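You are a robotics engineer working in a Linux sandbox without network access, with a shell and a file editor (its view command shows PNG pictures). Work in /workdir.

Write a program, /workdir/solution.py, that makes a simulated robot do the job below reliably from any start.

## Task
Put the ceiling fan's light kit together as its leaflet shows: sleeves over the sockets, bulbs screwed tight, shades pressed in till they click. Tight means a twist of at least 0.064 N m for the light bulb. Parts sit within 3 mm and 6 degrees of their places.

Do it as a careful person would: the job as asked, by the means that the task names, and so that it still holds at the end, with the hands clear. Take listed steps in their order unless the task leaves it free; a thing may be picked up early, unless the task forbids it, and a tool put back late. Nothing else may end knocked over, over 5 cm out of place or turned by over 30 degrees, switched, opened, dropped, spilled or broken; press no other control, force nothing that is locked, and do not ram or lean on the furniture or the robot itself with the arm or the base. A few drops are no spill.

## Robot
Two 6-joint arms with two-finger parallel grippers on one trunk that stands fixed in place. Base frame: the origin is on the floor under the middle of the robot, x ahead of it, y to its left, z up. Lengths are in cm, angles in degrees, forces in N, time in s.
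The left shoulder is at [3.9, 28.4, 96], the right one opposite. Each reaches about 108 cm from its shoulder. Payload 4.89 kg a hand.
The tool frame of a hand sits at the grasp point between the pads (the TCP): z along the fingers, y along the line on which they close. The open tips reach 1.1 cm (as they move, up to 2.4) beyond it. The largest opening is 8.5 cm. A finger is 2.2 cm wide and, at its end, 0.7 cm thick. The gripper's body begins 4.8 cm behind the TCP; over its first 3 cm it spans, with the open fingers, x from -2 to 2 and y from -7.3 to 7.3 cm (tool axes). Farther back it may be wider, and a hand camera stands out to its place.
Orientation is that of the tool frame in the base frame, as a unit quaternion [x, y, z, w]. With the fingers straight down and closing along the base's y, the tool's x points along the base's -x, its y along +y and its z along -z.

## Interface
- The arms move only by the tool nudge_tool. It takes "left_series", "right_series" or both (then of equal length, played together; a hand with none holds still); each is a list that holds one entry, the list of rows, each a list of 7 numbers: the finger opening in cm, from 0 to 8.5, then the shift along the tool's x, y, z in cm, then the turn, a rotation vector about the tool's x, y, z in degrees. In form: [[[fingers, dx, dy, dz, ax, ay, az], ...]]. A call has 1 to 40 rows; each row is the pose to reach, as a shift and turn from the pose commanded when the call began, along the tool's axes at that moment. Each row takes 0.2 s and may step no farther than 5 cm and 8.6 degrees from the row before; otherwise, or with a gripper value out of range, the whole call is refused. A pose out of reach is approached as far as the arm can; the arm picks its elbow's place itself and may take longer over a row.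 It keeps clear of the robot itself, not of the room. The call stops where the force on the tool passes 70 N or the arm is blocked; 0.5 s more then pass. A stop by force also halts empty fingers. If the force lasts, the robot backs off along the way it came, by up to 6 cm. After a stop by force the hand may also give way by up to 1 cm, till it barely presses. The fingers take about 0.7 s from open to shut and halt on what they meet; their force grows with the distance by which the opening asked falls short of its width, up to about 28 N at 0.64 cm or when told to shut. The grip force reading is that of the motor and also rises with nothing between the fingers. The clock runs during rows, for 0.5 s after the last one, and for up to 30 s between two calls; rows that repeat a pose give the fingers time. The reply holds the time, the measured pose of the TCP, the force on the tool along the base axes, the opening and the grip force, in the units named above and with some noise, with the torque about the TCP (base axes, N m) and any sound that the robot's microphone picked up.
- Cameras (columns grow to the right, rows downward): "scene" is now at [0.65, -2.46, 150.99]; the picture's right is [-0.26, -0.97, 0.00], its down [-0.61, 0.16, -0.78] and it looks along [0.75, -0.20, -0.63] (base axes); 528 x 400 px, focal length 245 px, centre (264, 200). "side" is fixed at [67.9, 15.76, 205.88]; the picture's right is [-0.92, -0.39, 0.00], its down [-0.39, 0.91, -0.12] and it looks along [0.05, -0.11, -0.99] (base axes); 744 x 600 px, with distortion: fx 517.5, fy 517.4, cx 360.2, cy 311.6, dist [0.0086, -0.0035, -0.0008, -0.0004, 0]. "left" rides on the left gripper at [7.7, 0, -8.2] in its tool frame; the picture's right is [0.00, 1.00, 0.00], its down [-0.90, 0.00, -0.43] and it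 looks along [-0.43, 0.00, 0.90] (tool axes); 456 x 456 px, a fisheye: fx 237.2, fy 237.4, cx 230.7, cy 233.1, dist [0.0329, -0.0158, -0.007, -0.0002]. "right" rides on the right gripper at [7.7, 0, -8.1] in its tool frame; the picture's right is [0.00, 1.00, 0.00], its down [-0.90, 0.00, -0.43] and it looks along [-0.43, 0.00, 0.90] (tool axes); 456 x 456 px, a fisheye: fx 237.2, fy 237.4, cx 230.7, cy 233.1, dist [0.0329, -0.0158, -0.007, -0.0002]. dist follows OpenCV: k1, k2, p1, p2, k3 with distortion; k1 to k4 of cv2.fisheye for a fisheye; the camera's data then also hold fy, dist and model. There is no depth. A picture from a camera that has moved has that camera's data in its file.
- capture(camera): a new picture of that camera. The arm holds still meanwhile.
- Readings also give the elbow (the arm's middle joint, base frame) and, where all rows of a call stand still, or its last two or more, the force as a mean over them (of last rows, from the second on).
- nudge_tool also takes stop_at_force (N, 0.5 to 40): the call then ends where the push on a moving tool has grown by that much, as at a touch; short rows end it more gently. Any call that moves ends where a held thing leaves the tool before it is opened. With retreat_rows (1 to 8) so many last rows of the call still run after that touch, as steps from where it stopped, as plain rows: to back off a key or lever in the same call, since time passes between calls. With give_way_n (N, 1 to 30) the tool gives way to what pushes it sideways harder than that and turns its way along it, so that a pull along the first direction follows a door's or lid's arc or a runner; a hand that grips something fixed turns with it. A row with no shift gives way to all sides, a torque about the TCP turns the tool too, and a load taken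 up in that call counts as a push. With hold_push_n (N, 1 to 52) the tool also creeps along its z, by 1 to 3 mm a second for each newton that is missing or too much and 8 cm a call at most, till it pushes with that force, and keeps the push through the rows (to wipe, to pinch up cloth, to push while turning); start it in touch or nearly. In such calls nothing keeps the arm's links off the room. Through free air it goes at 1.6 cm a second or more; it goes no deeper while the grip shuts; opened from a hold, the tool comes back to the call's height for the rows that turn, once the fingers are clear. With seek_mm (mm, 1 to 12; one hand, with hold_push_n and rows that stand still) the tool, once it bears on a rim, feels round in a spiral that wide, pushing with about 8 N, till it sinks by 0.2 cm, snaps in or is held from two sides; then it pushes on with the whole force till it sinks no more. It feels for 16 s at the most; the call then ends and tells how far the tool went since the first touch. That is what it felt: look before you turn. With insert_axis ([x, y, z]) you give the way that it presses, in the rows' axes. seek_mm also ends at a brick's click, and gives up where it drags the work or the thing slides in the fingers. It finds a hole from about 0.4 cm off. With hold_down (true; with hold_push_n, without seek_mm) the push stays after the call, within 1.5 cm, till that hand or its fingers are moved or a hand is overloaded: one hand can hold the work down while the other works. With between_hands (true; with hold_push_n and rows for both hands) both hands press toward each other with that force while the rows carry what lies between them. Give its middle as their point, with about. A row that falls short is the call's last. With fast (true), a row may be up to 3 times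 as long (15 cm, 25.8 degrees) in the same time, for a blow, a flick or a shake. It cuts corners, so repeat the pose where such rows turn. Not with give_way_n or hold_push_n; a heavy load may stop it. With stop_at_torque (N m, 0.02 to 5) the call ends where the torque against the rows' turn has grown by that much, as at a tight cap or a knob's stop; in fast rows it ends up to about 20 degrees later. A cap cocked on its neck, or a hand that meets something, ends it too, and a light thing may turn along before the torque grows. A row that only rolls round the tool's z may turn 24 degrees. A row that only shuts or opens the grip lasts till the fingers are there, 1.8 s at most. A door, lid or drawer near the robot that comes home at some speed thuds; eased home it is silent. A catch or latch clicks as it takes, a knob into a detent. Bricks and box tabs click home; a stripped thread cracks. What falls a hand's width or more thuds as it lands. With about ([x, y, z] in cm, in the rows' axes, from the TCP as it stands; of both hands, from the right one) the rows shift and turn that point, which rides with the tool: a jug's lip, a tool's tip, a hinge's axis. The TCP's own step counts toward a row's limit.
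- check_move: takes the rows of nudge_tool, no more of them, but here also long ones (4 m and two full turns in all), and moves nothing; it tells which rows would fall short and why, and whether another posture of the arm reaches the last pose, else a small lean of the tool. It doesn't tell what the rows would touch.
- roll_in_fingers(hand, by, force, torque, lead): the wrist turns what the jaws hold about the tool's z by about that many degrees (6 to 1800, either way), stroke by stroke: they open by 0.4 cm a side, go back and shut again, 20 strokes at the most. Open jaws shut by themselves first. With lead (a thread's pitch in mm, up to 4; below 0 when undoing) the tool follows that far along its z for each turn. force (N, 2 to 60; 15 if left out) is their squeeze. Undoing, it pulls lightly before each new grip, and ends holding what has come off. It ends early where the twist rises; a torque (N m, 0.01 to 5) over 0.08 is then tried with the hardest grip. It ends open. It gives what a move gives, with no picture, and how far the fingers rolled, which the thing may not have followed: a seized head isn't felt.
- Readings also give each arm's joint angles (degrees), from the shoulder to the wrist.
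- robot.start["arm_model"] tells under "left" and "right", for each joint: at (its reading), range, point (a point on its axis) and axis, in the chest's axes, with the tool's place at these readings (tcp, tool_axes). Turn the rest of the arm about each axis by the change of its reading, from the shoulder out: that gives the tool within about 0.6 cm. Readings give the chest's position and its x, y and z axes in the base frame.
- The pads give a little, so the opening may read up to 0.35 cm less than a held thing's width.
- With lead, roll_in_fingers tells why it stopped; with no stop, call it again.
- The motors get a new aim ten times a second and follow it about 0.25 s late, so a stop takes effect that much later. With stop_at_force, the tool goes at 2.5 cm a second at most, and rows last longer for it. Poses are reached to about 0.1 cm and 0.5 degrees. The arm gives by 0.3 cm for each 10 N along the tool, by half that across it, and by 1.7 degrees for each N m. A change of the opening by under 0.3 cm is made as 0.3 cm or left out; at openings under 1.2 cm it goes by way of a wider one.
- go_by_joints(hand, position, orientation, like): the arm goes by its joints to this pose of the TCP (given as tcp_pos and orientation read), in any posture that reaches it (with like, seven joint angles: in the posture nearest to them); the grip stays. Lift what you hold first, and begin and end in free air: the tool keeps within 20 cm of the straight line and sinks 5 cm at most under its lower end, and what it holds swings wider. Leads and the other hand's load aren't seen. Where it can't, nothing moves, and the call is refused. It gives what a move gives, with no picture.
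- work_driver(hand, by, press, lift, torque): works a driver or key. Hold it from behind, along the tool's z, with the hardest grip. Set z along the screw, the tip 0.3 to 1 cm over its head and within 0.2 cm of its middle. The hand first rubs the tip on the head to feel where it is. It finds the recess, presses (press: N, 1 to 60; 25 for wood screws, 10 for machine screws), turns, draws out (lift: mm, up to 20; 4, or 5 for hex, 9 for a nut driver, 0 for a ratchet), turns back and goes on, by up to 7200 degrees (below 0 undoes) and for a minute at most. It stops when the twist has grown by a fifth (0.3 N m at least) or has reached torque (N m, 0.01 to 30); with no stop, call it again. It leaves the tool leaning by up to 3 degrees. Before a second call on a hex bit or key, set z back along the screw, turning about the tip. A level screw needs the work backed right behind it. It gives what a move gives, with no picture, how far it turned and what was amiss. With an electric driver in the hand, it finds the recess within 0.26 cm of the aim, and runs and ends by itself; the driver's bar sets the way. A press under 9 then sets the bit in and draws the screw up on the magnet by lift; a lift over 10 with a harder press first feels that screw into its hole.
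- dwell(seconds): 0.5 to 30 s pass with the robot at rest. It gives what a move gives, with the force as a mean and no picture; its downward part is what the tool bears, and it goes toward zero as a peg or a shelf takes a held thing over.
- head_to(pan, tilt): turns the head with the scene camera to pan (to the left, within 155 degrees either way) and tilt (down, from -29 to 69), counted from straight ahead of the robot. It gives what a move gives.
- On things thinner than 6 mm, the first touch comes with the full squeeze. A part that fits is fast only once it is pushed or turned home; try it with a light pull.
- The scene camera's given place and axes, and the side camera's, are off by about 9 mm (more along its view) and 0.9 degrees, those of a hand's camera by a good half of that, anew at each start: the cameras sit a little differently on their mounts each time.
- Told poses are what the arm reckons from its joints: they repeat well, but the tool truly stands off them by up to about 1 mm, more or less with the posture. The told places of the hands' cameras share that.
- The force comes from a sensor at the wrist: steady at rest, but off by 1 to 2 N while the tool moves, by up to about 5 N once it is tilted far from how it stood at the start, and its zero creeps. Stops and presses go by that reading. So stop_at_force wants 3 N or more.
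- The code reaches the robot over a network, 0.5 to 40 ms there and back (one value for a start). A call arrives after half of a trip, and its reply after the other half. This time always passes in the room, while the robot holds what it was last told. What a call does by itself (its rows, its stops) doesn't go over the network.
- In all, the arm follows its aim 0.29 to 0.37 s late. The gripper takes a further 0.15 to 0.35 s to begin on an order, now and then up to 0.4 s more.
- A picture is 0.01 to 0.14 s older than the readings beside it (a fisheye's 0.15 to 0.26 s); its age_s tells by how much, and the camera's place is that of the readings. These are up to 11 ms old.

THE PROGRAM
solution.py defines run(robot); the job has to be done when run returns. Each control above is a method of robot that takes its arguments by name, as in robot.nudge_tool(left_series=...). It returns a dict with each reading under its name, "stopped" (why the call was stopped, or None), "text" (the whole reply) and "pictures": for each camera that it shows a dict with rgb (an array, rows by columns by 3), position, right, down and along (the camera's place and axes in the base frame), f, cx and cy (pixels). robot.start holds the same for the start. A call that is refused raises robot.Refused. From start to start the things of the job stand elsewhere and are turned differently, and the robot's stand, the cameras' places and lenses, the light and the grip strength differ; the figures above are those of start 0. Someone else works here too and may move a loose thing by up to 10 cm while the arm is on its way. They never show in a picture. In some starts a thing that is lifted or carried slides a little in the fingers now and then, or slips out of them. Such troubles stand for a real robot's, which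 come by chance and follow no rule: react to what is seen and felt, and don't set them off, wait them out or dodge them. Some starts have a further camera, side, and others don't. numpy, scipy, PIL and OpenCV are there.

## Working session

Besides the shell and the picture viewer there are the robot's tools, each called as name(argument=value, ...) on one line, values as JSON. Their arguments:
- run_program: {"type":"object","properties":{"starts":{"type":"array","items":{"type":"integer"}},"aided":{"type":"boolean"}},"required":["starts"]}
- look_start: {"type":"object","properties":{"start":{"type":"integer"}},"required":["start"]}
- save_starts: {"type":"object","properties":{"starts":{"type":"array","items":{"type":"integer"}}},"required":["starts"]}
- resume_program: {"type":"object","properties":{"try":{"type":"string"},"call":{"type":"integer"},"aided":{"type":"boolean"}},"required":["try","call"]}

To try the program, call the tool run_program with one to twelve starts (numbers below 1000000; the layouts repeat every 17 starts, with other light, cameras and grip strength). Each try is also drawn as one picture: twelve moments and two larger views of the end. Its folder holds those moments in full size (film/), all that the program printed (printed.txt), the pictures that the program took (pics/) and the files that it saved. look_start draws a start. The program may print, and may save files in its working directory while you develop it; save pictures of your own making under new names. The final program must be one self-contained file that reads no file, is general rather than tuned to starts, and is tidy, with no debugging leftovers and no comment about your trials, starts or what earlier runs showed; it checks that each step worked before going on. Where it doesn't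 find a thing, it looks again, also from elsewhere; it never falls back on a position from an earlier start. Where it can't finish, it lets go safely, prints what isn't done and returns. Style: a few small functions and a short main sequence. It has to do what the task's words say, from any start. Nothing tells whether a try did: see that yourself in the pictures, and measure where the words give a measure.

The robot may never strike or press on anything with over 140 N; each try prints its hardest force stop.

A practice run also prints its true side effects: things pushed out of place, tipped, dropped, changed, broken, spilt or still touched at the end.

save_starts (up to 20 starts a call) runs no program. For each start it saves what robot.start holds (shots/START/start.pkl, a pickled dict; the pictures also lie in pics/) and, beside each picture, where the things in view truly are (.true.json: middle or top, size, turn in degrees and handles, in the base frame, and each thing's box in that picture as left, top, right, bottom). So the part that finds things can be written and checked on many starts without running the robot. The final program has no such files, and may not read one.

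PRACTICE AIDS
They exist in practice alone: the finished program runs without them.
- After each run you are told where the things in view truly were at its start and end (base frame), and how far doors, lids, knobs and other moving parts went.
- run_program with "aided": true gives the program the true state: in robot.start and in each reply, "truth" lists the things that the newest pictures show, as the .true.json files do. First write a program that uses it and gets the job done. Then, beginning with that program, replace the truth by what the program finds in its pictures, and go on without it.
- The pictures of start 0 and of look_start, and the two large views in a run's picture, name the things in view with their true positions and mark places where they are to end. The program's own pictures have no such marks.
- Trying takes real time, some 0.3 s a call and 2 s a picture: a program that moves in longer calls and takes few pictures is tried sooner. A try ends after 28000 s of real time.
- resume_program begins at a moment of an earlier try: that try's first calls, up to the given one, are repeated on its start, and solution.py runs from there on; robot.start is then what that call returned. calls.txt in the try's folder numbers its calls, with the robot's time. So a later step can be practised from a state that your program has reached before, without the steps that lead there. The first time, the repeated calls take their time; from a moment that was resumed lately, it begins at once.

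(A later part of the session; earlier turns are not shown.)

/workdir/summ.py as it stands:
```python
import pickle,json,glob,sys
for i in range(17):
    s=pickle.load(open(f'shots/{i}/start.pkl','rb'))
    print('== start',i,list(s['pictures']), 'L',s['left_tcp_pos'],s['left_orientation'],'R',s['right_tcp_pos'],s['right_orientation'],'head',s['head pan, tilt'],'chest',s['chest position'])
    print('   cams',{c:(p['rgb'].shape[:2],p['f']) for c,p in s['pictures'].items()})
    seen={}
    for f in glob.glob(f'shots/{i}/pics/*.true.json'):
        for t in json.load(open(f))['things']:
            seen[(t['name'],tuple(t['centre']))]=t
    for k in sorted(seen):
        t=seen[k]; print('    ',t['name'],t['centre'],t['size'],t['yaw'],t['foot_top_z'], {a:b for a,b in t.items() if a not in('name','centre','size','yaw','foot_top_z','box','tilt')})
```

```bash
cd /workdir; sed -i "s/s\['head pan, tilt'\]/s.get('head pan, tilt')/" summ.py; python3 summ.py
```

```text
== start 0 ['scene', 'right', 'left', 'side'] L [51.8, 21.41, 119.08] [0.0, 1.0, 0.0, 0.0] R [56.52, -26.72, 114.15] [0.001, 1.0, 0.0, -0.001] head [-14.9, 38.9] chest [-0.0, -0.01, 96.0]
   cams {'scene': ((400, 528), 244.7), 'right': ((456, 456), 237.2), 'left': ((456, 456), 237.2), 'side': ((600, 744), 517.5)}
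     bell shade [74.6, -53.0, 90.2] [10.2, 10.2, 8.8] -26.0 [85.8, 94.6] {}
     bell shade [74.9, -38.2, 90.2] [10.2, 10.2, 8.8] 5.0 [85.8, 94.6] {}
     bell shade [94.4, -37.1, 90.2] [10.2, 10.2, 8.8] -7.0 [85.8, 94.6] {}
     fan light fitter [81.9, -18.0, 89.6] [20.2, 18.4, 7.6] -102.0 [85.8, 93.4] {}
     light bulb [71.6, 3.9, 90.5] [3.5, 3.5, 7.9] -9.0 [86.6, 94.5] {}
     light bulb [78.0, 2.9, 90.5] [3.5, 3.5, 7.9] -9.0 [86.6, 94.5] {}
     light bulb [84.4, 1.8, 90.5] [3.5, 3.5, 7.9] -9.0 [86.6, 94.5] {}
     light kit leaflet [84.9, 38.7, 99.1] [42.0, 19.3, 26.5] -90.0 [85.8, 112.3] {}
     socket sleeve [69.5, 10.3, 87.5] [2.4, 2.4, 3.5] -11.0 [85.8, 89.3] {}
     socket sleeve [71.0, 16.3, 87.5] [2.4, 2.4, 3.5] -15.0 [85.8, 89.3] {}
     socket sleeve [100.6, 15.0, 87.5] [2.4, 2.4, 3.5] -28.0 [85.8, 89.3] {}
== start 1 ['scene', 'right', 'left', 'side'] L [52.29, 20.22, 114.38] [0.0, 1.0, 0.0, 0.0] R [54.35, -29.76, 119.31] [0.0, 1.0, 0.0, 0.0] head None chest [-0.01, -0.01, 96.0]
   cams {'scene': ((400, 528), 333.9), 'right': ((456, 456), 237.2), 'left': ((456, 456), 237.2), 'side': ((600, 744), 821.7)}
     bell shade [73.1, -37.7, 90.2] [10.2, 10.2, 8.8] 11.0 [85.8, 94.6] {}
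     bell shade [80.3, -51.0, 90.2] [10.2, 10.2, 8.8] 4.0 [85.8, 94.6] {}
     bell shade [88.4, -35.6, 90.2] [10.2, 10.2, 8.8] 12.0 [85.8, 94.6] {}
     bulb holder [82.0, 4.0, 86.9] [6.0, 19.0, 2.2] -95.0 [85.8, 88.0] {}
     fan light fitter [84.1, -13.6, 89.6] [20.2, 18.4, 7.6] -102.0 [85.8, 93.4] {}
     light bulb [75.5, 4.6, 90.5] [3.5, 3.5, 7.9] -5.0 [86.6, 94.5] {}
     light bulb [82.0, 4.0, 90.5] [3.5, 3.5, 7.9] -5.0 [86.6, 94.5] {}
     light bulb [88.5, 3.5, 90.5] [3.5, 3.5, 7.9] -5.0 [86.6, 94.5] {}
     socket sleeve [69.7, 12.2, 87.5] [2.4, 2.4, 3.5] -14.0 [85.8, 89.3] {}
     socket sleeve [82.3, 12.7, 87.5] [2.4, 2.4, 3.5] 2.0 [85.8, 89.3] {}
     socket sleeve [92.2, 12.8, 87.5] [2.4, 2.4, 3.5] -8.0 [85.8, 89.3] {}
== start 2 ['scene', 'right', 'left', 'side'] L [51.34, 22.42, 120.26] [0.0, 1.0, 0.0, 0.0] R [50.05, -25.17, 121.98] [0.0, 1.0, 0.0, 0.001] head None chest [-0.0, 0.01, 96.01]
   cams {'scene': ((400, 528), 354.2), 'right': ((456, 456), 237.2), 'left': ((456, 456), 237.2), 'side': ((600, 744), 600.3)}
     bell shade [75.1, -38.1, 90.2] [10.2, 10.2, 8.8] 4.0 [85.8, 94.6] {}
     bell shade [83.0, -52.3, 90.2] [10.2, 10.2, 8.8] 12.0 [85.8, 94.6] {}
     bell shade [92.2, -37.3, 90.2] [10.2, 10.2, 8.8] 17.0 [85.8, 94.6] {}
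     fan light fitter [86.8, -18.2, 89.6] [20.2, 18.4, 7.6] -95.0 [85.8, 93.4] {}
     light bulb [69.9, -0.9, 90.5] [3.5, 3.5, 7.9] -2.0 [86.6, 94.5] {}
     light bulb [76.4, -1.1, 90.5] [3.5, 3.5, 7.9] -2.0 [86.6, 94.5] {}
     light bulb [82.9, -1.3, 90.5] [3.5, 3.5, 7.9] -2.0 [86.6, 94.5] {}
     socket sleeve [75.3, 7.3, 87.5] [2.4, 2.4, 3.5] 18.0 [85.8, 89.3] {}
     socket sleeve [83.3, 6.7, 87.5] [2.4, 2.4, 3.5] -29.0 [85.8, 89.3] {}
     socket sleeve [88.9, 9.5, 87.5] [2.4, 2.4, 3.5] 13.0 [85.8, 89.3] {}
== start 3 ['scene', 'right', 'left', 'side'] L [51.27, 22.6, 120.54] [-0.001, 1.0, 0.0, 0.0] R [52.47, -19.77, 118.59] [0.0, 1.0, 0.0, 0.0] head None chest [0.0, 0.01, 95.99]
   cams {'scene': ((400, 528), 531.8), 'right': ((456, 456), 237.2), 'left': ((456, 456), 237.2), 'side': ((600, 744), 460.5)}
     bell shade [73.5, -35.1, 90.2] [10.2, 10.2, 8.8] 19.0 [85.8, 94.6] {}
     bell shade [93.7, -54.8, 90.2] [10.2, 10.2, 8.8] 2.0 [85.8, 94.6] {}
     bell shade [96.5, -37.7, 90.2] [10.2, 10.2, 8.8] -9.0 [85.8, 94.6] {}
     fan light fitter [87.0, -13.4, 89.6] [20.2, 18.4, 7.6] -59.0 [85.8, 93.4] {}
     light bulb [71.3, 5.4, 90.5] [3.5, 3.5, 7.9] -2.0 [86.6, 94.5] {}
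     light bulb [77.8, 5.2, 90.5] [3.5, 3.5, 7.9] -2.0 [86.6, 94.5] {}
     light bulb [84.3, 5.0, 90.5] [3.5, 3.5, 7.9] -2.0 [86.6, 94.5] {}
     socket sleeve [69.4, 16.3, 87.5] [2.4, 2.4, 3.5] 24.0 [85.8, 89.3] {}
     socket sleeve [82.2, 14.8, 87.5] [2.4, 2.4, 3.5] -16.0 [85.8, 89.3] {}
     socket sleeve [90.6, 12.8, 87.5] [2.4, 2.4, 3.5] -35.0 [85.8, 89.3] {}
== start 4 ['scene', 'right', 'left', 'side'] L [50.71, 24.0, 119.17] [0.0, 1.0, 0.0, 0.001] R [52.27, -20.23, 116.69] [0.0, 1.0, 0.0, 0.0] head [-7.2, 40.1] chest [-0.0, 0.01, 95.99]
   cams {'scene': ((400, 528), 230.9), 'right': ((456, 456), 237.2), 'left': ((456, 456), 237.2), 'side': ((600, 744), 497.0)}
     bell shade [76.9, -36.9, 90.2] [10.2, 10.2, 8.8] -2.0 [85.8, 94.6] {}
     bell shade [81.5, -53.1, 90.2] [10.2, 10.2, 8.8] -24.0 [85.8, 94.6] {}
     bell shade [92.9, -36.9, 90.2] [10.2, 10.2, 8.8] -5.0 [85.8, 94.6] {}
     fan light fitter [83.4, -17.1, 89.6] [20.2, 18.4, 7.6] -98.0 [85.8, 93.4] {}
     light bulb [73.5, 4.9, 90.5] [3.5, 3.5, 7.9] 6.0 [86.6, 94.5] {}
     light bulb [80.0, 5.6, 90.5] [3.5, 3.5, 7.9] 6.0 [86.6, 94.5] {}
     light bulb [86.5, 6.3, 90.5] [3.5, 3.5, 7.9] 6.0 [86.6, 94.5] {}
     socket sleeve [71.2, 14.4, 87.5] [2.4, 2.4, 3.5] 31.0 [85.8, 89.3] {}
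     socket sleeve [80.1, 13.2, 87.5] [2.4, 2.4, 3.5] 0.0 [85.8, 89.3] {}
     socket sleeve [98.1, 0.7, 87.5] [2.4, 2.4, 3.5] -3.0 [85.8, 89.3] {}
== start 5 ['scene', 'right', 'left', 'side'] L [53.84, 15.66, 116.89] [0.0, 1.0, 0.0, 0.0] R [49.14, -27.08, 120.18] [0.001, 1.0, 0.0, -0.001] head None chest [-0.01, 0.0, 96.01]
   cams {'scene': ((400, 528), 468.0), 'right': ((456, 456), 237.2), 'left': ((456, 456), 237.2), 'side': ((600, 744), 615.4)}
     bell shade [73.2, -38.0, 90.2] [10.2, 10.2, 8.8] 6.0 [85.8, 94.6] {}
     bell shade [90.1, -38.3, 90.2] [10.2, 10.2, 8.8] -4.0 [85.8, 94.6] {}
     bell shade [91.1, -53.3, 90.2] [10.2, 10.2, 8.8] 2.0 [85.8, 94.6] {}
     bulb holder [79.0, 0.5, 86.9] [6.0, 19.0, 2.2] -98.0 [85.8, 88.0] {}
     fan light fitter [86.3, -18.8, 89.6] [20.2, 18.4, 7.6] -80.0 [85.8, 93.4] {}
     light bulb [72.6, 1.5, 90.5] [3.5, 3.5, 7.9] -8.0 [86.6, 94.5] {}
     light bulb [79.0, 0.5, 90.5] [3.5, 3.5, 7.9] -8.0 [86.6, 94.5] {}
     light bulb [85.4, -0.4, 90.5] [3.5, 3.5, 7.9] -8.0 [86.6, 94.5] {}
     socket sleeve [73.3, 12.5, 87.5] [2.4, 2.4, 3.5] -16.0 [85.8, 89.3] {}
     socket sleeve [83.4, 11.4, 87.5] [2.4, 2.4, 3.5] -20.0 [85.8, 89.3] {}
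     socket sleeve [89.0, 8.6, 87.5] [2.4, 2.4, 3.5] -7.0 [85.8, 89.3] {}
== start 6 ['scene', 'right', 'left', 'side'] L [44.47, 16.45, 121.23] [0.0, 1.0, 0.0, 0.0] R [52.34, -20.11, 115.8] [-0.002, 1.0, 0.0, 0.0] head None chest [-0.01, 0.02, 96.0]
   cams {'scene': ((400, 528), 483.9), 'right': ((456, 456), 237.2), 'left': ((456, 456), 237.2), 'side': ((600, 744), 616.1)}
     bell shade [74.3, -37.1, 90.2] [10.2, 10.2, 8.8] -6.0 [85.8, 94.6] {}
     bell shade [89.6, -55.0, 90.2] [10.2, 10.2, 8.8] 20.0 [85.8, 94.6] {}
     bell shade [97.3, -38.9, 90.2] [10.2, 10.2, 8.8] 6.0 [85.8, 94.6] {}
     bulb holder [80.1, -1.7, 86.9] [6.0, 19.0, 2.2] -90.0 [85.8, 88.0] {}
     fan light fitter [83.8, -19.4, 89.6] [20.2, 18.4, 7.6] -91.0 [85.8, 93.4] {}
     light bulb [73.6, -1.8, 90.5] [3.5, 3.5, 7.9] 0.0 [86.6, 94.5] {}
     light bulb [80.1, -1.7, 90.5] [3.5, 3.5, 7.9] 0.0 [86.6, 94.5] {}
     light bulb [86.6, -1.7, 90.5] [3.5, 3.5, 7.9] 0.0 [86.6, 94.5] {}
     socket sleeve [76.0, 5.5, 87.5] [2.4, 2.4, 3.5] 11.0 [85.8, 89.3] {}
     socket sleeve [78.2, 16.4, 87.5] [2.4, 2.4, 3.5] 17.0 [85.8, 89.3] {}
     socket sleeve [80.8, 8.6, 87.5] [2.4, 2.4, 3.5] -18.0 [85.8, 89.3] {}
== start 7 ['scene', 'right', 'left', 'side'] L [57.81, 27.69, 112.0] [-0.001, 1.0, 0.0, 0.0] R [51.31, -22.56, 112.52] [0.0, 1.0, 0.001, 0.0] head None chest [-0.01, 0.0, 95.99]
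   cams {'scene': ((400, 528), 340.3), 'right': ((456, 456), 237.2), 'left': ((456, 456), 237.2), 'side': ((600, 744), 755.1)}
     bell shade [76.0, -37.4, 90.2] [10.2, 10.2, 8.8] 3.0 [85.8, 94.6] {}
     bell shade [84.7, -51.5, 90.2] [10.2, 10.2, 8.8] -11.0 [85.8, 94.6] {}
     bell shade [97.7, -40.0, 90.2] [10.2, 10.2, 8.8] -1.0 [85.8, 94.6] {}
     bulb holder [83.6, 6.9, 86.9] [6.0, 19.0, 2.2] -88.0 [85.8, 88.0] {}
     fan light fitter [87.9, -14.1, 89.6] [20.2, 18.4, 7.6] -58.0 [85.8, 93.4] {}
     light bulb [77.1, 6.7, 90.5] [3.5, 3.5, 7.9] 2.0 [86.6, 94.5] {}
     light bulb [83.6, 6.9, 90.5] [3.5, 3.5, 7.9] 2.0 [86.6, 94.5] {}
     light bulb [90.1, 7.1, 90.5] [3.5, 3.5, 7.9] 2.0 [86.6, 94.5] {}
     light kit leaflet [94.3, 37.5, 99.1] [42.0, 19.3, 26.5] -91.0 [85.8, 112.3] {}
     socket sleeve [69.9, 15.8, 87.5] [2.4, 2.4, 3.5] -20.0 [85.8, 89.3] {}
     socket sleeve [78.0, 14.8, 87.5] [2.4, 2.4, 3.5] -29.0 [85.8, 89.3] {}
     socket sleeve [87.0, 13.0, 87.5] [2.4, 2.4, 3.5] 0.0 [85.8, 89.3] {}
== start 8 ['scene', 'right', 'left', 'side'] L [53.01, 18.21, 113.31] [0.0, 1.0, 0.0, 0.0] R [60.02, -32.63, 116.69] [0.001, 1.0, 0.0, 0.001] head None chest [0.0, -0.01, 96.0]
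   cams {'scene': ((400, 528), 476.9), 'right': ((456, 456), 237.2), 'left': ((456, 456), 237.2), 'side': ((600, 744), 544.4)}
     bell shade [73.5, -37.7, 90.2] [10.2, 10.2, 8.8] -4.0 [85.8, 94.6] {}
     bell shade [87.7, -37.5, 90.2] [10.2, 10.2, 8.8] -17.0 [85.8, 94.6] {}
     bell shade [93.8, -53.2, 90.2] [10.2, 10.2, 8.8] 26.0 [85.8, 94.6] {}
     bulb holder [80.8, 3.9, 86.9] [6.0, 19.0, 2.2] -78.0 [85.8, 88.0] {}
     fan light fitter [80.4, -16.2, 89.6] [20.2, 18.4, 7.6] -123.0 [85.8, 93.4] {}
     light bulb [74.4, 2.6, 90.5] [3.5, 3.5, 7.9] 12.0 [86.6, 94.5] {}
     light bulb [80.8, 3.9, 90.5] [3.5, 3.5, 7.9] 12.0 [86.6, 94.5] {}
     light bulb [87.2, 5.3, 90.5] [3.5, 3.5, 7.9] 12.0 [86.6, 94.5] {}
     light kit leaflet [87.1, 36.9, 99.1] [42.0, 19.3, 26.5] -90.0 [85.8, 112.3] {}
     socket sleeve [71.9, 14.2, 87.5] [2.4, 2.4, 3.5] -11.0 [85.8, 89.3] {}
     socket sleeve [80.0, 12.9, 87.5] [2.4, 2.4, 3.5] -3.0 [85.8, 89.3] {}
     socket sleeve [94.8, 3.1, 87.5] [2.4, 2.4, 3.5] -25.0 [85.8, 89.3] {}
== start 9 ['scene', 'right', 'left', 'side'] L [51.58, 22.1, 121.25] [0.0, 1.0, 0.0, 0.0] R [49.31, -26.67, 120.7] [0.0, 1.0, 0.0, 0.0] head [-9.6, 32.8] chest [-0.01, -0.0, 96.0]
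   cams {'scene': ((400, 528), 216.2), 'right': ((456, 456), 237.2), 'left': ((456, 456), 237.2), 'side': ((600, 744), 821.7)}
     bell shade [75.2, -38.0, 90.2] [10.2, 10.2, 8.8] 9.0 [85.8, 94.6] {}
     bell shade [75.3, -53.5, 90.2] [10.2, 10.2, 8.8] 9.0 [85.8, 94.6] {}
     bell shade [95.0, -38.9, 90.2] [10.2, 10.2, 8.8] -4.0 [85.8, 94.6] {}
     fan light fitter [90.3, -17.2, 89.6] [20.2, 18.4, 7.6] -63.0 [85.8, 93.4] {}
     light bulb [69.8, 2.6, 90.5] [3.5, 3.5, 7.9] 3.0 [86.6, 94.5] {}
     light bulb [76.3, 3.0, 90.5] [3.5, 3.5, 7.9] 3.0 [86.6, 94.5] {}
     light bulb [82.8, 3.4, 90.5] [3.5, 3.5, 7.9] 3.0 [86.6, 94.5] {}
     light kit leaflet [83.8, 37.9, 99.1] [42.0, 19.3, 26.5] -97.0 [85.8, 112.3] {}
     socket sleeve [70.0, 10.7, 87.5] [2.4, 2.4, 3.5] -26.0 [85.8, 89.3] {}
     socket sleeve [78.0, 11.2, 87.5] [2.4, 2.4, 3.5] 20.0 [85.8, 89.3] {}
     socket sleeve [99.3, 2.2, 87.5] [2.4, 2.4, 3.5] 1.0 [85.8, 89.3] {}
== start 10 ['scene', 'right', 'left', 'side'] L [53.07, 18.1, 118.9] [0.0, 1.0, 0.0, 0.0] R [44.64, -16.12, 120.7] [0.0, 1.0, 0.001, 0.002] head None chest [0.01, -0.0, 96.01]
   cams {'scene': ((400, 528), 472.5), 'right': ((456, 456), 237.2), 'left': ((456, 456), 237.2), 'side': ((600, 744), 642.0)}
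     bell shade [74.1, -37.0, 90.2] [10.2, 10.2, 8.8] 1.0 [85.8, 94.6] {}
     bell shade [89.4, -53.6, 90.2] [10.2, 10.2, 8.8] -13.0 [85.8, 94.6] {}
     bell shade [93.8, -37.0, 90.2] [10.2, 10.2, 8.8] 2.0 [85.8, 94.6] {}
     bulb holder [79.8, 5.0, 86.9] [6.0, 19.0, 2.2] -97.0 [85.8, 88.0] {}
     fan light fitter [85.5, -17.8, 89.6] [20.2, 18.4, 7.6] -73.0 [85.8, 93.4] {}
     light bulb [73.3, 5.8, 90.5] [3.5, 3.5, 7.9] -7.0 [86.6, 94.5] {}
     light bulb [79.8, 5.0, 90.5] [3.5, 3.5, 7.9] -7.0 [86.6, 94.5] {}
     light bulb [86.2, 4.3, 90.5] [3.5, 3.5, 7.9] -7.0 [86.6, 94.5] {}
     socket sleeve [73.2, 17.3, 87.5] [2.4, 2.4, 3.5] 5.0 [85.8, 89.3] {}
     socket sleeve [82.1, 13.5, 87.5] [2.4, 2.4, 3.5] -21.0 [85.8, 89.3] {}
     socket sleeve [99.6, 1.1, 87.5] [2.4, 2.4, 3.5] 29.0 [85.8, 89.3] {}
== start 11 ['scene', 'right', 'left', 'side'] L [56.16, 21.69, 115.05] [0.001, 1.0, -0.001, 0.001] R [51.07, -23.05, 118.82] [0.0, 1.0, 0.0, 0.0] head None chest [0.0, 0.02, 96.01]
   cams {'scene': ((400, 528), 452.2), 'right': ((456, 456), 237.2), 'left': ((456, 456), 237.2), 'side': ((600, 744), 475.3)}
     bell shade [74.2, -36.5, 90.2] [10.2, 10.2, 8.8] -3.0 [85.8, 94.6] {}
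     bell shade [78.3, -54.1, 90.2] [10.2, 10.2, 8.8] 22.0 [85.8, 94.6] {}
     bell shade [95.3, -40.5, 90.2] [10.2, 10.2, 8.8] -12.0 [85.8, 94.6] {}
     bulb holder [80.4, 4.7, 86.9] [6.0, 19.0, 2.2] -86.0 [85.8, 88.0] {}
     fan light fitter [91.0, -14.8, 89.6] [20.2, 18.4, 7.6] -73.0 [85.8, 93.4] {}
     light bulb [73.9, 4.3, 90.5] [3.5, 3.5, 7.9] 4.0 [86.6, 94.5] {}
     light bulb [80.4, 4.7, 90.5] [3.5, 3.5, 7.9] 4.0 [86.6, 94.5] {}
     light bulb [86.9, 5.1, 90.5] [3.5, 3.5, 7.9] 4.0 [86.6, 94.5] {}
     light kit leaflet [93.1, 37.4, 99.1] [42.0, 19.3, 26.5] -89.0 [85.8, 112.3] {}
     socket sleeve [73.8, 14.8, 87.5] [2.4, 2.4, 3.5] -8.0 [85.8, 89.3] {}
     socket sleeve [79.5, 17.6, 87.5] [2.4, 2.4, 3.5] 9.0 [85.8, 89.3] {}
     socket sleeve [93.8, 8.1, 87.5] [2.4, 2.4, 3.5] -36.0 [85.8, 89.3] {}
== start 12 ['scene', 'right', 'left', 'side'] L [56.48, 27.31, 117.03] [0.0, 1.0, 0.0, -0.001] R [58.0, -26.0, 114.66] [0.0, 1.0, -0.001, 0.001] head [-10.0, 39.4] chest [-0.0, 0.01, 96.0]
   cams {'scene': ((400, 528), 206.9), 'right': ((456, 456), 237.2), 'left': ((456, 456), 237.2), 'side': ((600, 744), 554.1)}
     bell shade [74.9, -36.8, 90.2] [10.2, 10.2, 8.8] 2.0 [85.8, 94.6] {}
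     bell shade [85.1, -55.0, 90.2] [10.2, 10.2, 8.8] -24.0 [85.8, 94.6] {}
     bell shade [92.9, -37.3, 90.2] [10.2, 10.2, 8.8] -9.0 [85.8, 94.6] {}
     fan light fitter [81.3, -18.0, 89.6] [20.2, 18.4, 7.6] -78.0 [85.8, 93.4] {}
     light bulb [73.6, 3.4, 90.5] [3.5, 3.5, 7.9] -12.0 [86.6, 94.5] {}
     light bulb [80.0, 2.1, 90.5] [3.5, 3.5, 7.9] -12.0 [86.6, 94.5] {}
     light bulb [86.4, 0.8, 90.5] [3.5, 3.5, 7.9] -12.0 [86.6, 94.5] {}
     light kit leaflet [91.2, 38.3, 99.1] [42.0, 19.3, 26.5] -86.0 [85.8, 112.3] {}
     socket sleeve [69.6, 13.3, 87.5] [2.4, 2.4, 3.5] 0.0 [85.8, 89.3] {}
     socket sleeve [74.5, 15.9, 87.5] [2.4, 2.4, 3.5] 12.0 [85.8, 89.3] {}
     socket sleeve [92.6, 13.2, 87.5] [2.4, 2.4, 3.5] -38.0 [85.8, 89.3] {}
== start 13 ['scene', 'right', 'left', 'side'] L [52.29, 20.23, 117.37] [0.001, 1.0, 0.0, 0.0] R [52.47, -19.72, 115.65] [0.0, 1.0, 0.0, 0.001] head None chest [-0.01, -0.01, 96.01]
   cams {'scene': ((400, 528), 477.6), 'right': ((456, 456), 237.2), 'left': ((456, 456), 237.2), 'side': ((600, 744), 693.3)}
     bell shade [72.2, -37.2, 90.2] [10.2, 10.2, 8.8] 4.0 [85.8, 94.6] {}
     bell shade [78.6, -51.9, 90.2] [10.2, 10.2, 8.8] -20.0 [85.8, 94.6] {}
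     bell shade [88.9, -38.2, 90.2] [10.2, 10.2, 8.8] -6.0 [85.8, 94.6] {}
     bulb holder [76.8, 3.9, 86.9] [6.0, 19.0, 2.2] -81.0 [85.8, 88.0] {}
     fan light fitter [91.8, -16.1, 89.6] [20.2, 18.4, 7.6] -115.0 [85.8, 93.4] {}
     light bulb [70.4, 2.9, 90.5] [3.5, 3.5, 7.9] 9.0 [86.6, 94.5] {}
     light bulb [76.8, 3.9, 90.5] [3.5, 3.5, 7.9] 9.0 [86.6, 94.5] {}
     light bulb [83.2, 4.9, 90.5] [3.5, 3.5, 7.9] 9.0 [86.6, 94.5] {}
     socket sleeve [69.7, 15.2, 87.5] [2.4, 2.4, 3.5] 14.0 [85.8, 89.3] {}
     socket sleeve [79.0, 12.3, 87.5] [2.4, 2.4, 3.5] -19.0 [85.8, 89.3] {}
     socket sleeve [96.6, 4.7, 87.5] [2.4, 2.4, 3.5] 7.0 [85.8, 89.3] {}
== start 14 ['scene', 'right', 'left', 'side'] L [49.55, 26.16, 120.49] [0.0, 1.0, -0.001, 0.0] R [53.13, -17.83, 112.46] [-0.001, 1.0, 0.001, 0.0] head None chest [-0.01, -0.01, 95.99]
   cams {'scene': ((400, 528), 515.2), 'right': ((456, 456), 237.2), 'left': ((456, 456), 237.2), 'side': ((600, 744), 585.0)}
     bell shade [77.0, -38.0, 90.2] [10.2, 10.2, 8.8] 3.0 [85.8, 94.6] {}
     bell shade [87.5, -53.6, 90.2] [10.2, 10.2, 8.8] 2.0 [85.8, 94.6] {}
     bell shade [92.3, -34.1, 90.2] [10.2, 10.2, 8.8] -14.0 [85.8, 94.6] {}
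     fan light fitter [81.4, -12.1, 89.6] [20.2, 18.4, 7.6] -81.0 [85.8, 93.4] {}
     light bulb [75.5, 5.4, 90.5] [3.5, 3.5, 7.9] 1.0 [86.6, 94.5] {}
     light bulb [82.0, 5.5, 90.5] [3.5, 3.5, 7.9] 1.0 [86.6, 94.5] {}
     light bulb [88.5, 5.6, 90.5] [3.5, 3.5, 7.9] 1.0 [86.6, 94.5] {}
     socket sleeve [75.5, 13.5, 87.5] [2.4, 2.4, 3.5] 11.0 [85.8, 89.3] {}
     socket sleeve [80.0, 13.0, 87.5] [2.4, 2.4, 3.5] 0.0 [85.8, 89.3] {}
     socket sleeve [95.0, 11.5, 87.5] [2.4, 2.4, 3.5] -24.0 [85.8, 89.3] {}
== start 15 ['scene', 'right', 'left', 'side'] L [53.71, 16.11, 113.2] [0.0, 1.0, 0.0, 0.0] R [50.48, -24.39, 120.11] [0.0, 1.0, 0.0, 0.0] head None chest [0.0, -0.0, 96.0]
   cams {'scene': ((400, 528), 549.5), 'right': ((456, 456), 237.2), 'left': ((456, 456), 237.2), 'side': ((600, 744), 561.2)}
     bell shade [74.8, -37.6, 90.2] [10.2, 10.2, 8.8] 1.0 [85.8, 94.6] {}
     bell shade [81.7, -50.8, 90.2] [10.2, 10.2, 8.8] 19.0 [85.8, 94.6] {}
     bell shade [98.9, -37.6, 90.2] [10.2, 10.2, 8.8] -11.0 [85.8, 94.6] {}
     bulb holder [80.7, 0.3, 86.9] [6.0, 19.0, 2.2] -91.0 [85.8, 88.0] {}
     fan light fitter [88.4, -17.8, 89.6] [20.2, 18.4, 7.6] -74.0 [85.8, 93.4] {}
     light bulb [74.2, 0.4, 90.5] [3.5, 3.5, 7.9] -1.0 [86.6, 94.5] {}
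     light bulb [80.7, 0.3, 90.5] [3.5, 3.5, 7.9] -1.0 [86.6, 94.5] {}
     light bulb [87.2, 0.2, 90.5] [3.5, 3.5, 7.9] -1.0 [86.6, 94.5] {}
     socket sleeve [75.1, 8.2, 87.5] [2.4, 2.4, 3.5] 35.0 [85.8, 89.3] {}
     socket sleeve [75.6, 15.5, 87.5] [2.4, 2.4, 3.5] -10.0 [85.8, 89.3] {}
     socket sleeve [87.0, 8.5, 87.5] [2.4, 2.4, 3.5] -23.0 [85.8, 89.3] {}
== start 16 ['scene', 'right', 'left', 'side'] L [52.95, 18.25, 117.73] [0.0, 1.0, 0.0, 0.0] R [55.84, -24.25, 115.07] [0.0, 1.0, 0.0, -0.001] head [-0.8, 32.4] chest [-0.02, -0.02, 96.0]
   cams {'scene': ((400, 528), 223.7), 'right': ((456, 456), 237.2), 'left': ((456, 456), 237.2), 'side': ((600, 744), 529.1)}
     bell shade [76.8, -36.5, 90.2] [10.2, 10.2, 8.8] -13.0 [85.8, 94.6] {}
     bell shade [88.3, -55.2, 90.2] [10.2, 10.2, 8.8] 0.0 [85.8, 94.6] {}
     bell shade [95.2, -40.3, 90.2] [10.2, 10.2, 8.8] 10.0 [85.8, 94.6] {}
     fan light fitter [87.8, -14.4, 89.6] [20.2, 18.4, 7.6] -121.0 [85.8, 93.4] {}
     light bulb [76.9, 4.5, 90.5] [3.5, 3.5, 7.9] -2.0 [86.6, 94.5] {}
     light bulb [83.4, 4.2, 90.5] [3.5, 3.5, 7.9] -2.0 [86.6, 94.5] {}
     light bulb [89.9, 4.0, 90.5] [3.5, 3.5, 7.9] -2.0 [86.6, 94.5] {}
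     socket sleeve [73.2, 16.1, 87.5] [2.4, 2.4, 3.5] -8.0 [85.8, 89.3] {}
     socket sleeve [80.1, 13.9, 87.5] [2.4, 2.4, 3.5] 29.0 [85.8, 89.3] {}
     socket sleeve [86.8, 10.9, 87.5] [2.4, 2.4, 3.5] -31.0 [85.8, 89.3] {}
```

View /workdir/pics/m1.png

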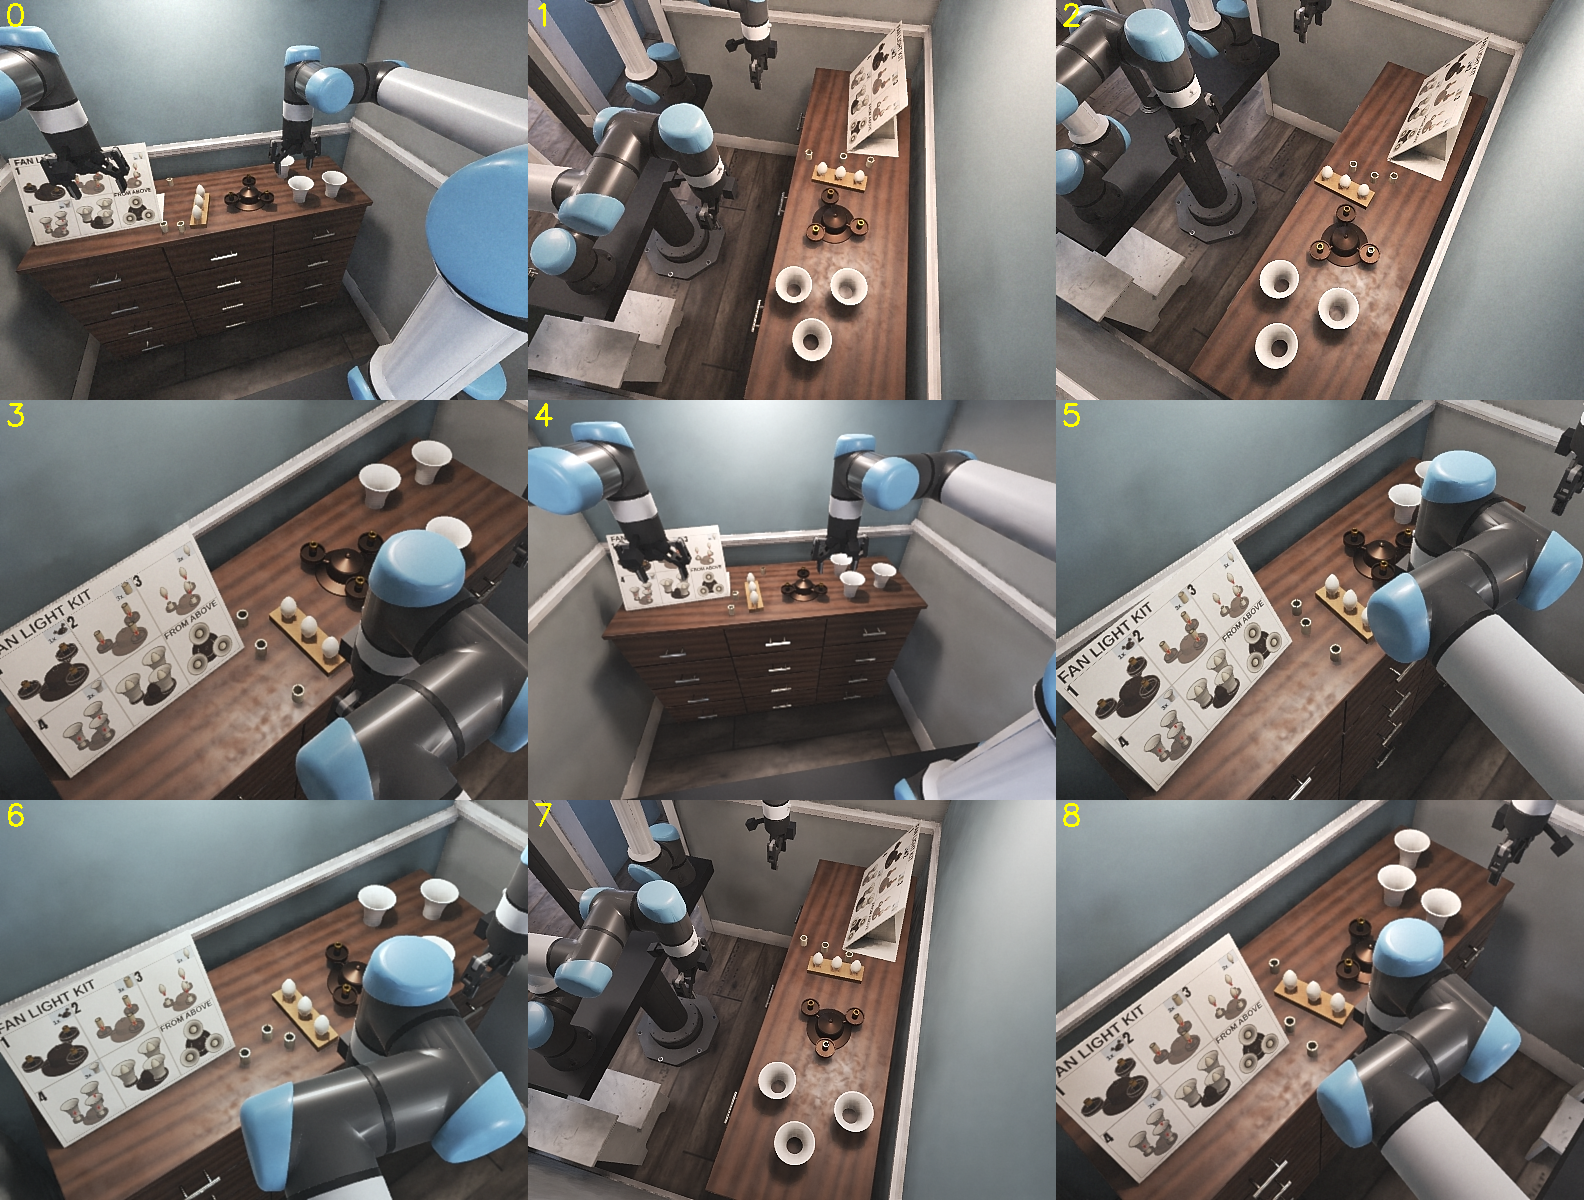

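View /workdir/pics/m2.png

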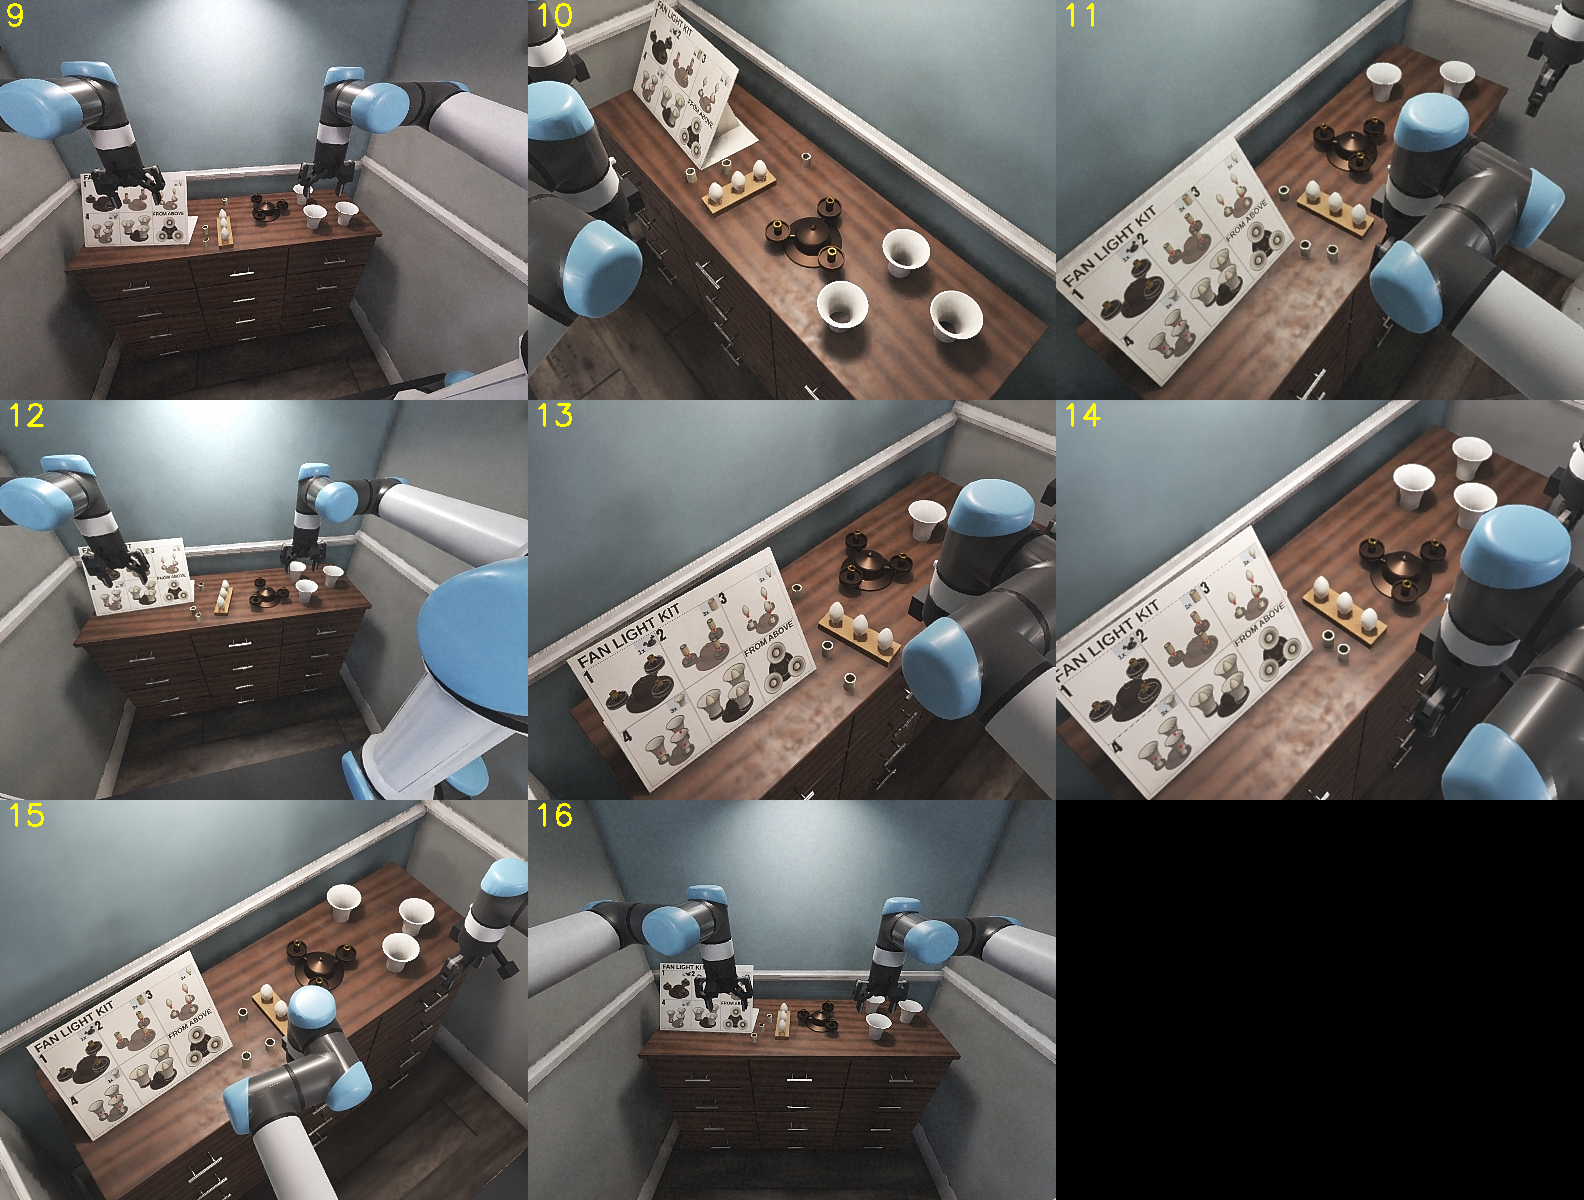

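```bash
mkdir -p /workdir/dev; cd /workdir; cat > dev/base.py <<'E'
import numpy as np, cv2, pickle
from scipy.spatial.transform import Rotation as Rot

def down(yaw=0.0, pitch=0.0):
    return Rot.from_euler('z', yaw, degrees=True) * Rot.from_euler('y', -pitch, degrees=True) * Rot.from_quat([0, 1, 0, 0])

class Hand:
    def __init__(s, robot, side):
        s.robot, s.side = robot, side
        s.take(robot.start); s.sync(); s.gap = min(8.5, s.r[side + '_finger_gap'])
    def take(s, r):
        s.r = r
        s.mp = np.array(r[s.side + '_tcp_pos'], float); s.mR = Rot.from_quat(r[s.side + '_orientation'])
        s.F = np.array(r[s.side + '_ft_force'], float)
        return r
    def sync(s):
        s.p, s.R = s.mp.copy(), s.mR
    def go(s, p=None, R=None, gap=None, step=4.0, turn=8.0, hold=0, **kw):
        p = s.p if p is None else np.array(p, float); R = s.R if R is None else R
        if gap is not None: s.gap = gap
        while True:
            d = s.R.inv().apply(p - s.p); a = (s.R.inv() * R).as_rotvec(degrees=True)
            n = max(1, int(np.ceil(np.linalg.norm(d) / step)), int(np.ceil(np.linalg.norm(a) / turn)))
            m = min(n, 40 - hold)
            rows = [[s.gap, *(d * k / n), *(a * k / n)] for k in range(1, m + 1)]
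            rows += [rows[-1]] * hold
            r = s.take(s.robot.nudge_tool(**{s.side + '_series': [[[float(x) for x in row] for row in rows]]}, **kw))
            if r['stopped']:
                s.sync(); return r
            s.p = s.p + s.R.apply(d * m / n); s.R = s.R * Rot.from_rotvec(a * m / n, degrees=True)
            if m == n: return r
    def log(s, tag):
        r = s.r; k = s.side
        print(tag, 't', r['time_s'], 'p', s.mp, 'F', s.F, 'T', r[k + '_wrist_torque'], 'gap', r[k + '_finger_gap'], r[k + '_grip_force'], 'J', r[k + '_joint angles'], 'STOP' if r['stopped'] else '', r['stopped'] or '')
    def shot(s, name=None, cam=None):
        r = s.robot.capture(camera=cam or s.side)
        pic = r['pictures'][cam or s.side]
        if name:
            pickle.dump(dict(pic=pic, truth=r.get('truth'), p=s.mp, q=s.mR.as_quat(), gap=s.r[s.side + '_finger_gap']), open(name + '.pkl', 'wb'))
        return pic
E
cat > dev/t1.py <<'E'
def run(robot):
    print(robot.start.get('truth'))
    L, R = Hand(robot, 'left'), Hand(robot, 'right')
    r = L.go([62, 38, 112], down(0, 30)); L.log('a'); print(r['text']); print(list(r), list(r['pictures']))
    L.shot('leaf')
    L.go([66, 46, 110], down(0, 35)); L.shot('leaf2')
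    L.go([66, 28, 110], down(0, 35)); L.shot('leaf3')
    L.go([55, 30, 115], down(0, 0))
    R.go([85, -18, 115]); R.log('b'); R.shot('f1')
    R.go([82, -18, 103]); R.log('b'); R.shot('f2')
    R.go([76, -18, 101], down(0, 20)); R.log('b'); R.shot('f3')
    R.go([66, -18, 97], down(0, 45)); R.log('b'); R.shot('f4')
    R.go([70, -18, 110], down(0, 0))
    R.go([76, -38, 103]); R.shot('s1')
    R.go([62, -38, 99], down(0, 45)); R.shot('s2')
    R.go([70, -18, 110], down(0, 0))
    R.go([75, 3, 103]); R.log('c'); R.shot('b1')
    R.go([70, 12, 96]); R.log('c'); R.shot('b2')
    R.go([61, 8, 94], down(0, 45)); R.log('c'); R.shot('b3')
    R.go([70, -18, 115], down(0, 0))
E
cat dev/base.py dev/t1.py > solution.py
```

```text
(no output)
```

run_program(starts=[0], aided=true)

```text
start 0: the program ran to its end; ended at 31 s after 28 calls; force stops 0; side effects: none; picture: runs/002_start0/film.png
truly, at the start (base frame, cm): fan light fitter middle [81.9, -18.0, 89.6], turned -102.0 degrees; socket sleeve middle [71.0, 16.3, 87.5], turned -15.0 degrees; socket sleeve middle [69.5, 10.3, 87.5], turned -11.0 degrees; socket sleeve middle [100.6, 15.0, 87.5], turned -28.0 degrees; light bulb middle [71.6, 3.9, 90.5], turned -9.0 degrees; bell shade middle [74.9, -38.2, 90.2], turned 5.0 degrees; light bulb middle [78.0, 2.9, 90.5], turned -9.0 degrees; bell shade middle [94.4, -37.1, 90.2], turned -7.0 degrees; light bulb middle [84.4, 1.8, 90.5], turned -9.0 degrees; bell shade middle [74.6, -53.0, 90.2], turned -26.0 degrees; light kit leaflet middle [84.9, 38.7, 99.1], turned -90.0 degrees
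truly, at the end (base frame, cm): fan light fitter middle [81.9, -18.0, 89.6], turned -102.0 degrees; socket sleeve middle [71.0, 16.3, 87.5], turned -15.0 degrees; socket sleeve middle [69.5, 10.3, 87.5], turned -11.0 degrees; socket sleeve middle [100.6, 15.0, 87.5], turned -28.0 degrees; light bulb middle [71.6, 3.9, 90.5], turned -9.0 degrees; bell shade middle [74.9, -38.2, 90.2], turned 5.0 degrees; light bulb middle [78.0, 2.9, 90.5], turned -9.0 degrees; bell shade middle [94.4, -37.1, 90.2], turned -7.0 degrees; light bulb middle [84.4, 1.8, 90.5], turned -9.0 degrees; bell shade middle [74.6, -53.0, 90.2], turned -26.0 degrees; bulb holder middle [78.0, 2.9, 86.9], turned -99.0 degrees; light kit leaflet middle [84.9, 38.7, 99.1], turned -90.0 degrees
truly, parts that move: hall chest first left drawer slides from 0 (shut) to 300 (open) mm: 0 at the start, 0 to 0 on the way, 0 at the end; hall chest first centre drawer slides from 0 (shut) to 300 (open) mm: 0 at the start, 0 to 0 on the way, 0 at the end; hall chest first right drawer slides from 0 (shut) to 300 (open) mm: 0 at the start, 0 to 0 on the way, 0 at the end
_z': [85.8, 94.6]}, {'name': 'light kit leaflet', 'centre': [84.9, 38.7, 99.1], 'size': [42.0, 19.3, 26.5], 'yaw': -90.0, 'tilt': 0, 'foot_top_z': [85.8, 112.3]}]
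a t 1.9 p [ 61.99  38.07 112.01] F [-0.6  1.2  2. ] T [-0.13, 0.05, -0.12] gap 8.52 0.2 J [-12.6, -6.2, 0.0, 111.1, 134.0, 83.5, -11.2]  
time_s: 1.9
left_tcp_pos: [61.99, 38.07, 112.01]
left_orientation: [0.002, 0.967, -0.001, 0.256]
left_ft_force: [-0.6, 1.2, 2.0]
left_wrist_torque: [-0.13, 0.05, -0.12]
left_finger_gap: 8.52
left_grip_force: 0.2
left_joint angles: [-12.6, -6.2, 0.0, 111.1, 134.0, 83.5, -11.2]
left_elbow: [1.7, 40.3, 138.31]
right_tcp_pos: [56.53, -26.71, 114.14]
right_orientation: [0.001, 1.0, 0.0, -0.001]
right_ft_force: [-0.1, 0.2, -0.4]
right_wrist_torque: [-0.03, -0.02, 0.0]
right_finger_gap: 8.52
right_grip_force: 0.1
right_joint angles: [2.1, 2.5, 0.0, 87.6, 90.1, 90.0, 2.2]
right_elbow: [7.92, -41.21, 138.49]
left joints allow a turn about the tool's z of: [160.0, -180.0]
chest position: [0.01, 0.0, 96.0]
chest axes: [[1.0, 0.0001, -0.0001], [-0.0001, 1.0, -0.0001], [0.0001, 0.0001, 1.0]]
head pan, tilt: [-14.9, 38.9]
['stopped', 'text', 'time_s', 'left_tcp_pos', 'left_orientation', 'left_ft_force', 'left_wrist_torque', 'left_finger_gap', 'left_grip_force', 'left_joint angles', 'left_elbow', 'right_tcp_pos', 'right_orientation', 'right_ft_force', 'right_wrist_torque', 'right_finger_gap', 'right_grip_force', 'right_joint angles', 'right_elbow', "left joints allow a turn about the tool's z of", 'chest position', 'chest axes', 'head pan, tilt', 'truth', 'pictures'] []
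b t 9.2 p [ 83.11 -18.58 114.85] F [-0.5 -0.3  0.1] T [0.03, -0.05, 0.0] gap 8.52 0.0 J [7.3, 57.6, 0.0, 1.3, 58.9, 90.0, 7.4]  
b t 10.8 p [ 80.11 -18.51 102.89] F [-1.  -0.1 -0.5] T [0.03, -0.13, 0.0] gap 8.52 0.1 J [7.7, 40.1, 0.0, 51.9, 92.1, 90.0, 7.7]  
b t 12.2 p [ 74.15 -18.5  100.85] F [-0.3 -0.1 -0.2] T [0.03, -0.02, 0.02] gap 8.52 0.1 J [9.4, 23.7, 0.0, 88.5, 132.3, 93.1, 8.8]  
b t 13.7 p [ 64.13 -18.52  96.85] F [-0.5 -0.4 -2.2] T [0.1, -0.21, 0.06] gap 8.52 0.1 J [13.2, 17.2, 0.0, 122.2, 184.0, 99.0, 9.3]  
c t 24.3 p [ 73.1    2.46 102.78] F [-1.  -0.4 -0.2] T [0.08, -0.14, 0.01] gap 8.52 0.1 J [23.9, 44.9, 0.0, 43.8, 89.1, 90.0, 23.7]  
c t 26.8 p [68.25 11.45 95.83] F [-0.7 -0.1  0.4] T [0.02, -0.1, 0.0] gap 8.52 0.1 J [31.3, 48.4, 0.0, 47.8, 96.7, 90.0, 31.0]  
c t 28.7 p [59.22  7.41 93.87] F [-0.8 -0.7 -2.2] T [0.15, -0.25, 0.1] gap 8.52 0.0 J [41.2, 33.0, 0.0, 100.4, 170.8, 117.8, 31.8]
```

```bash
cd /workdir; ls -R runs/002_start0 | head -70; cat runs/002_start0/calls.txt | cut -c1-200 | head -8; cat > dev/mont.py <<'E'
import sys,cv2,numpy as np,pickle
out=sys.argv[1]; cols=int(sys.argv[2]); sc=float(sys.argv[3]); ims=[]
for f in sys.argv[4:]:
    im=cv2.imread(f) if f.endswith('png') else pickle.load(open(f,'rb'))['pic']['rgb'][:,:,::-1]
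    im=cv2.resize(np.ascontiguousarray(im),None,fx=sc,fy=sc,interpolation=cv2.INTER_CUBIC if sc>1 else cv2.INTER_AREA)
    cv2.putText(im,f.split('/')[-1][:-4],(3,16),0,0.55,(0,255,255),1); ims.append(im)
h=max(i.shape[0] for i in ims); w=max(i.shape[1] for i in ims)
ims=[cv2.copyMakeBorder(i,0,h-i.shape[0],0,w-i.shape[1],0) for i in ims]
while len(ims)%cols: ims.append(ims[0]*0)
cv2.imwrite(out,np.vstack([np.hstack(ims[r:r+cols]) for r in range(0,len(ims),cols)]))
E
D=runs/002_start0; python3 dev/mont.py pics/a.png 2 1.7 $D/leaf2.pkl $D/leaf3.pkl; python3 dev/mont.py pics/b.png 2 1.6 $D/f2.pkl $D/f4.pkl $D/s1.pkl $D/s2.pkl;  python3 dev/mont.py pics/c.png 2 1.6 $D/f1.pkl $D/b1.pkl $D/b2.pkl $D/b3.pkl
```

```text
runs/002_start0:
b1.pkl
b2.pkl
b3.pkl
calls.txt
f1.pkl
f2.pkl
f3.pkl
f4.pkl
film
film.png
leaf.pkl
leaf2.pkl
leaf3.pkl
pics
printed.txt
s1.pkl
s2.pkl
solution.py

runs/002_start0/film:
00_0s.png
01_7s.png
02_7s.png
03_12s.png
04_12s.png
05_18s.png
06_18s.png
07_24s.png
08_24s.png
09_31s.png
10_31s.png
11_31s.png

runs/002_start0/pics:
000_left.json
000_left.png
000_right.json
000_right.png
000_scene.json
000_scene.png
000_side.json
000_side.png
002_left.json
002_left.png
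004_left.json
004_left.png
006_left.json
006_left.png
010_right.json
010_right.png
012_right.json
012_right.png
015_right.json
015_right.png
017_right.json
017_right.png
021_right.json
021_right.png
023_right.json
023_right.png
027_right.json
027_right.png
029_right.json
029_right.png
031_right.json
031_right.png
1 1.9 s nudge_tool
2 1.9 s capture
3 3.2 s nudge_tool
4 3.2 s capture
5 4.9 s nudge_tool
6 4.9 s capture
7 6.8 s nudge_tool
8 9.2 s nudge_tool
```

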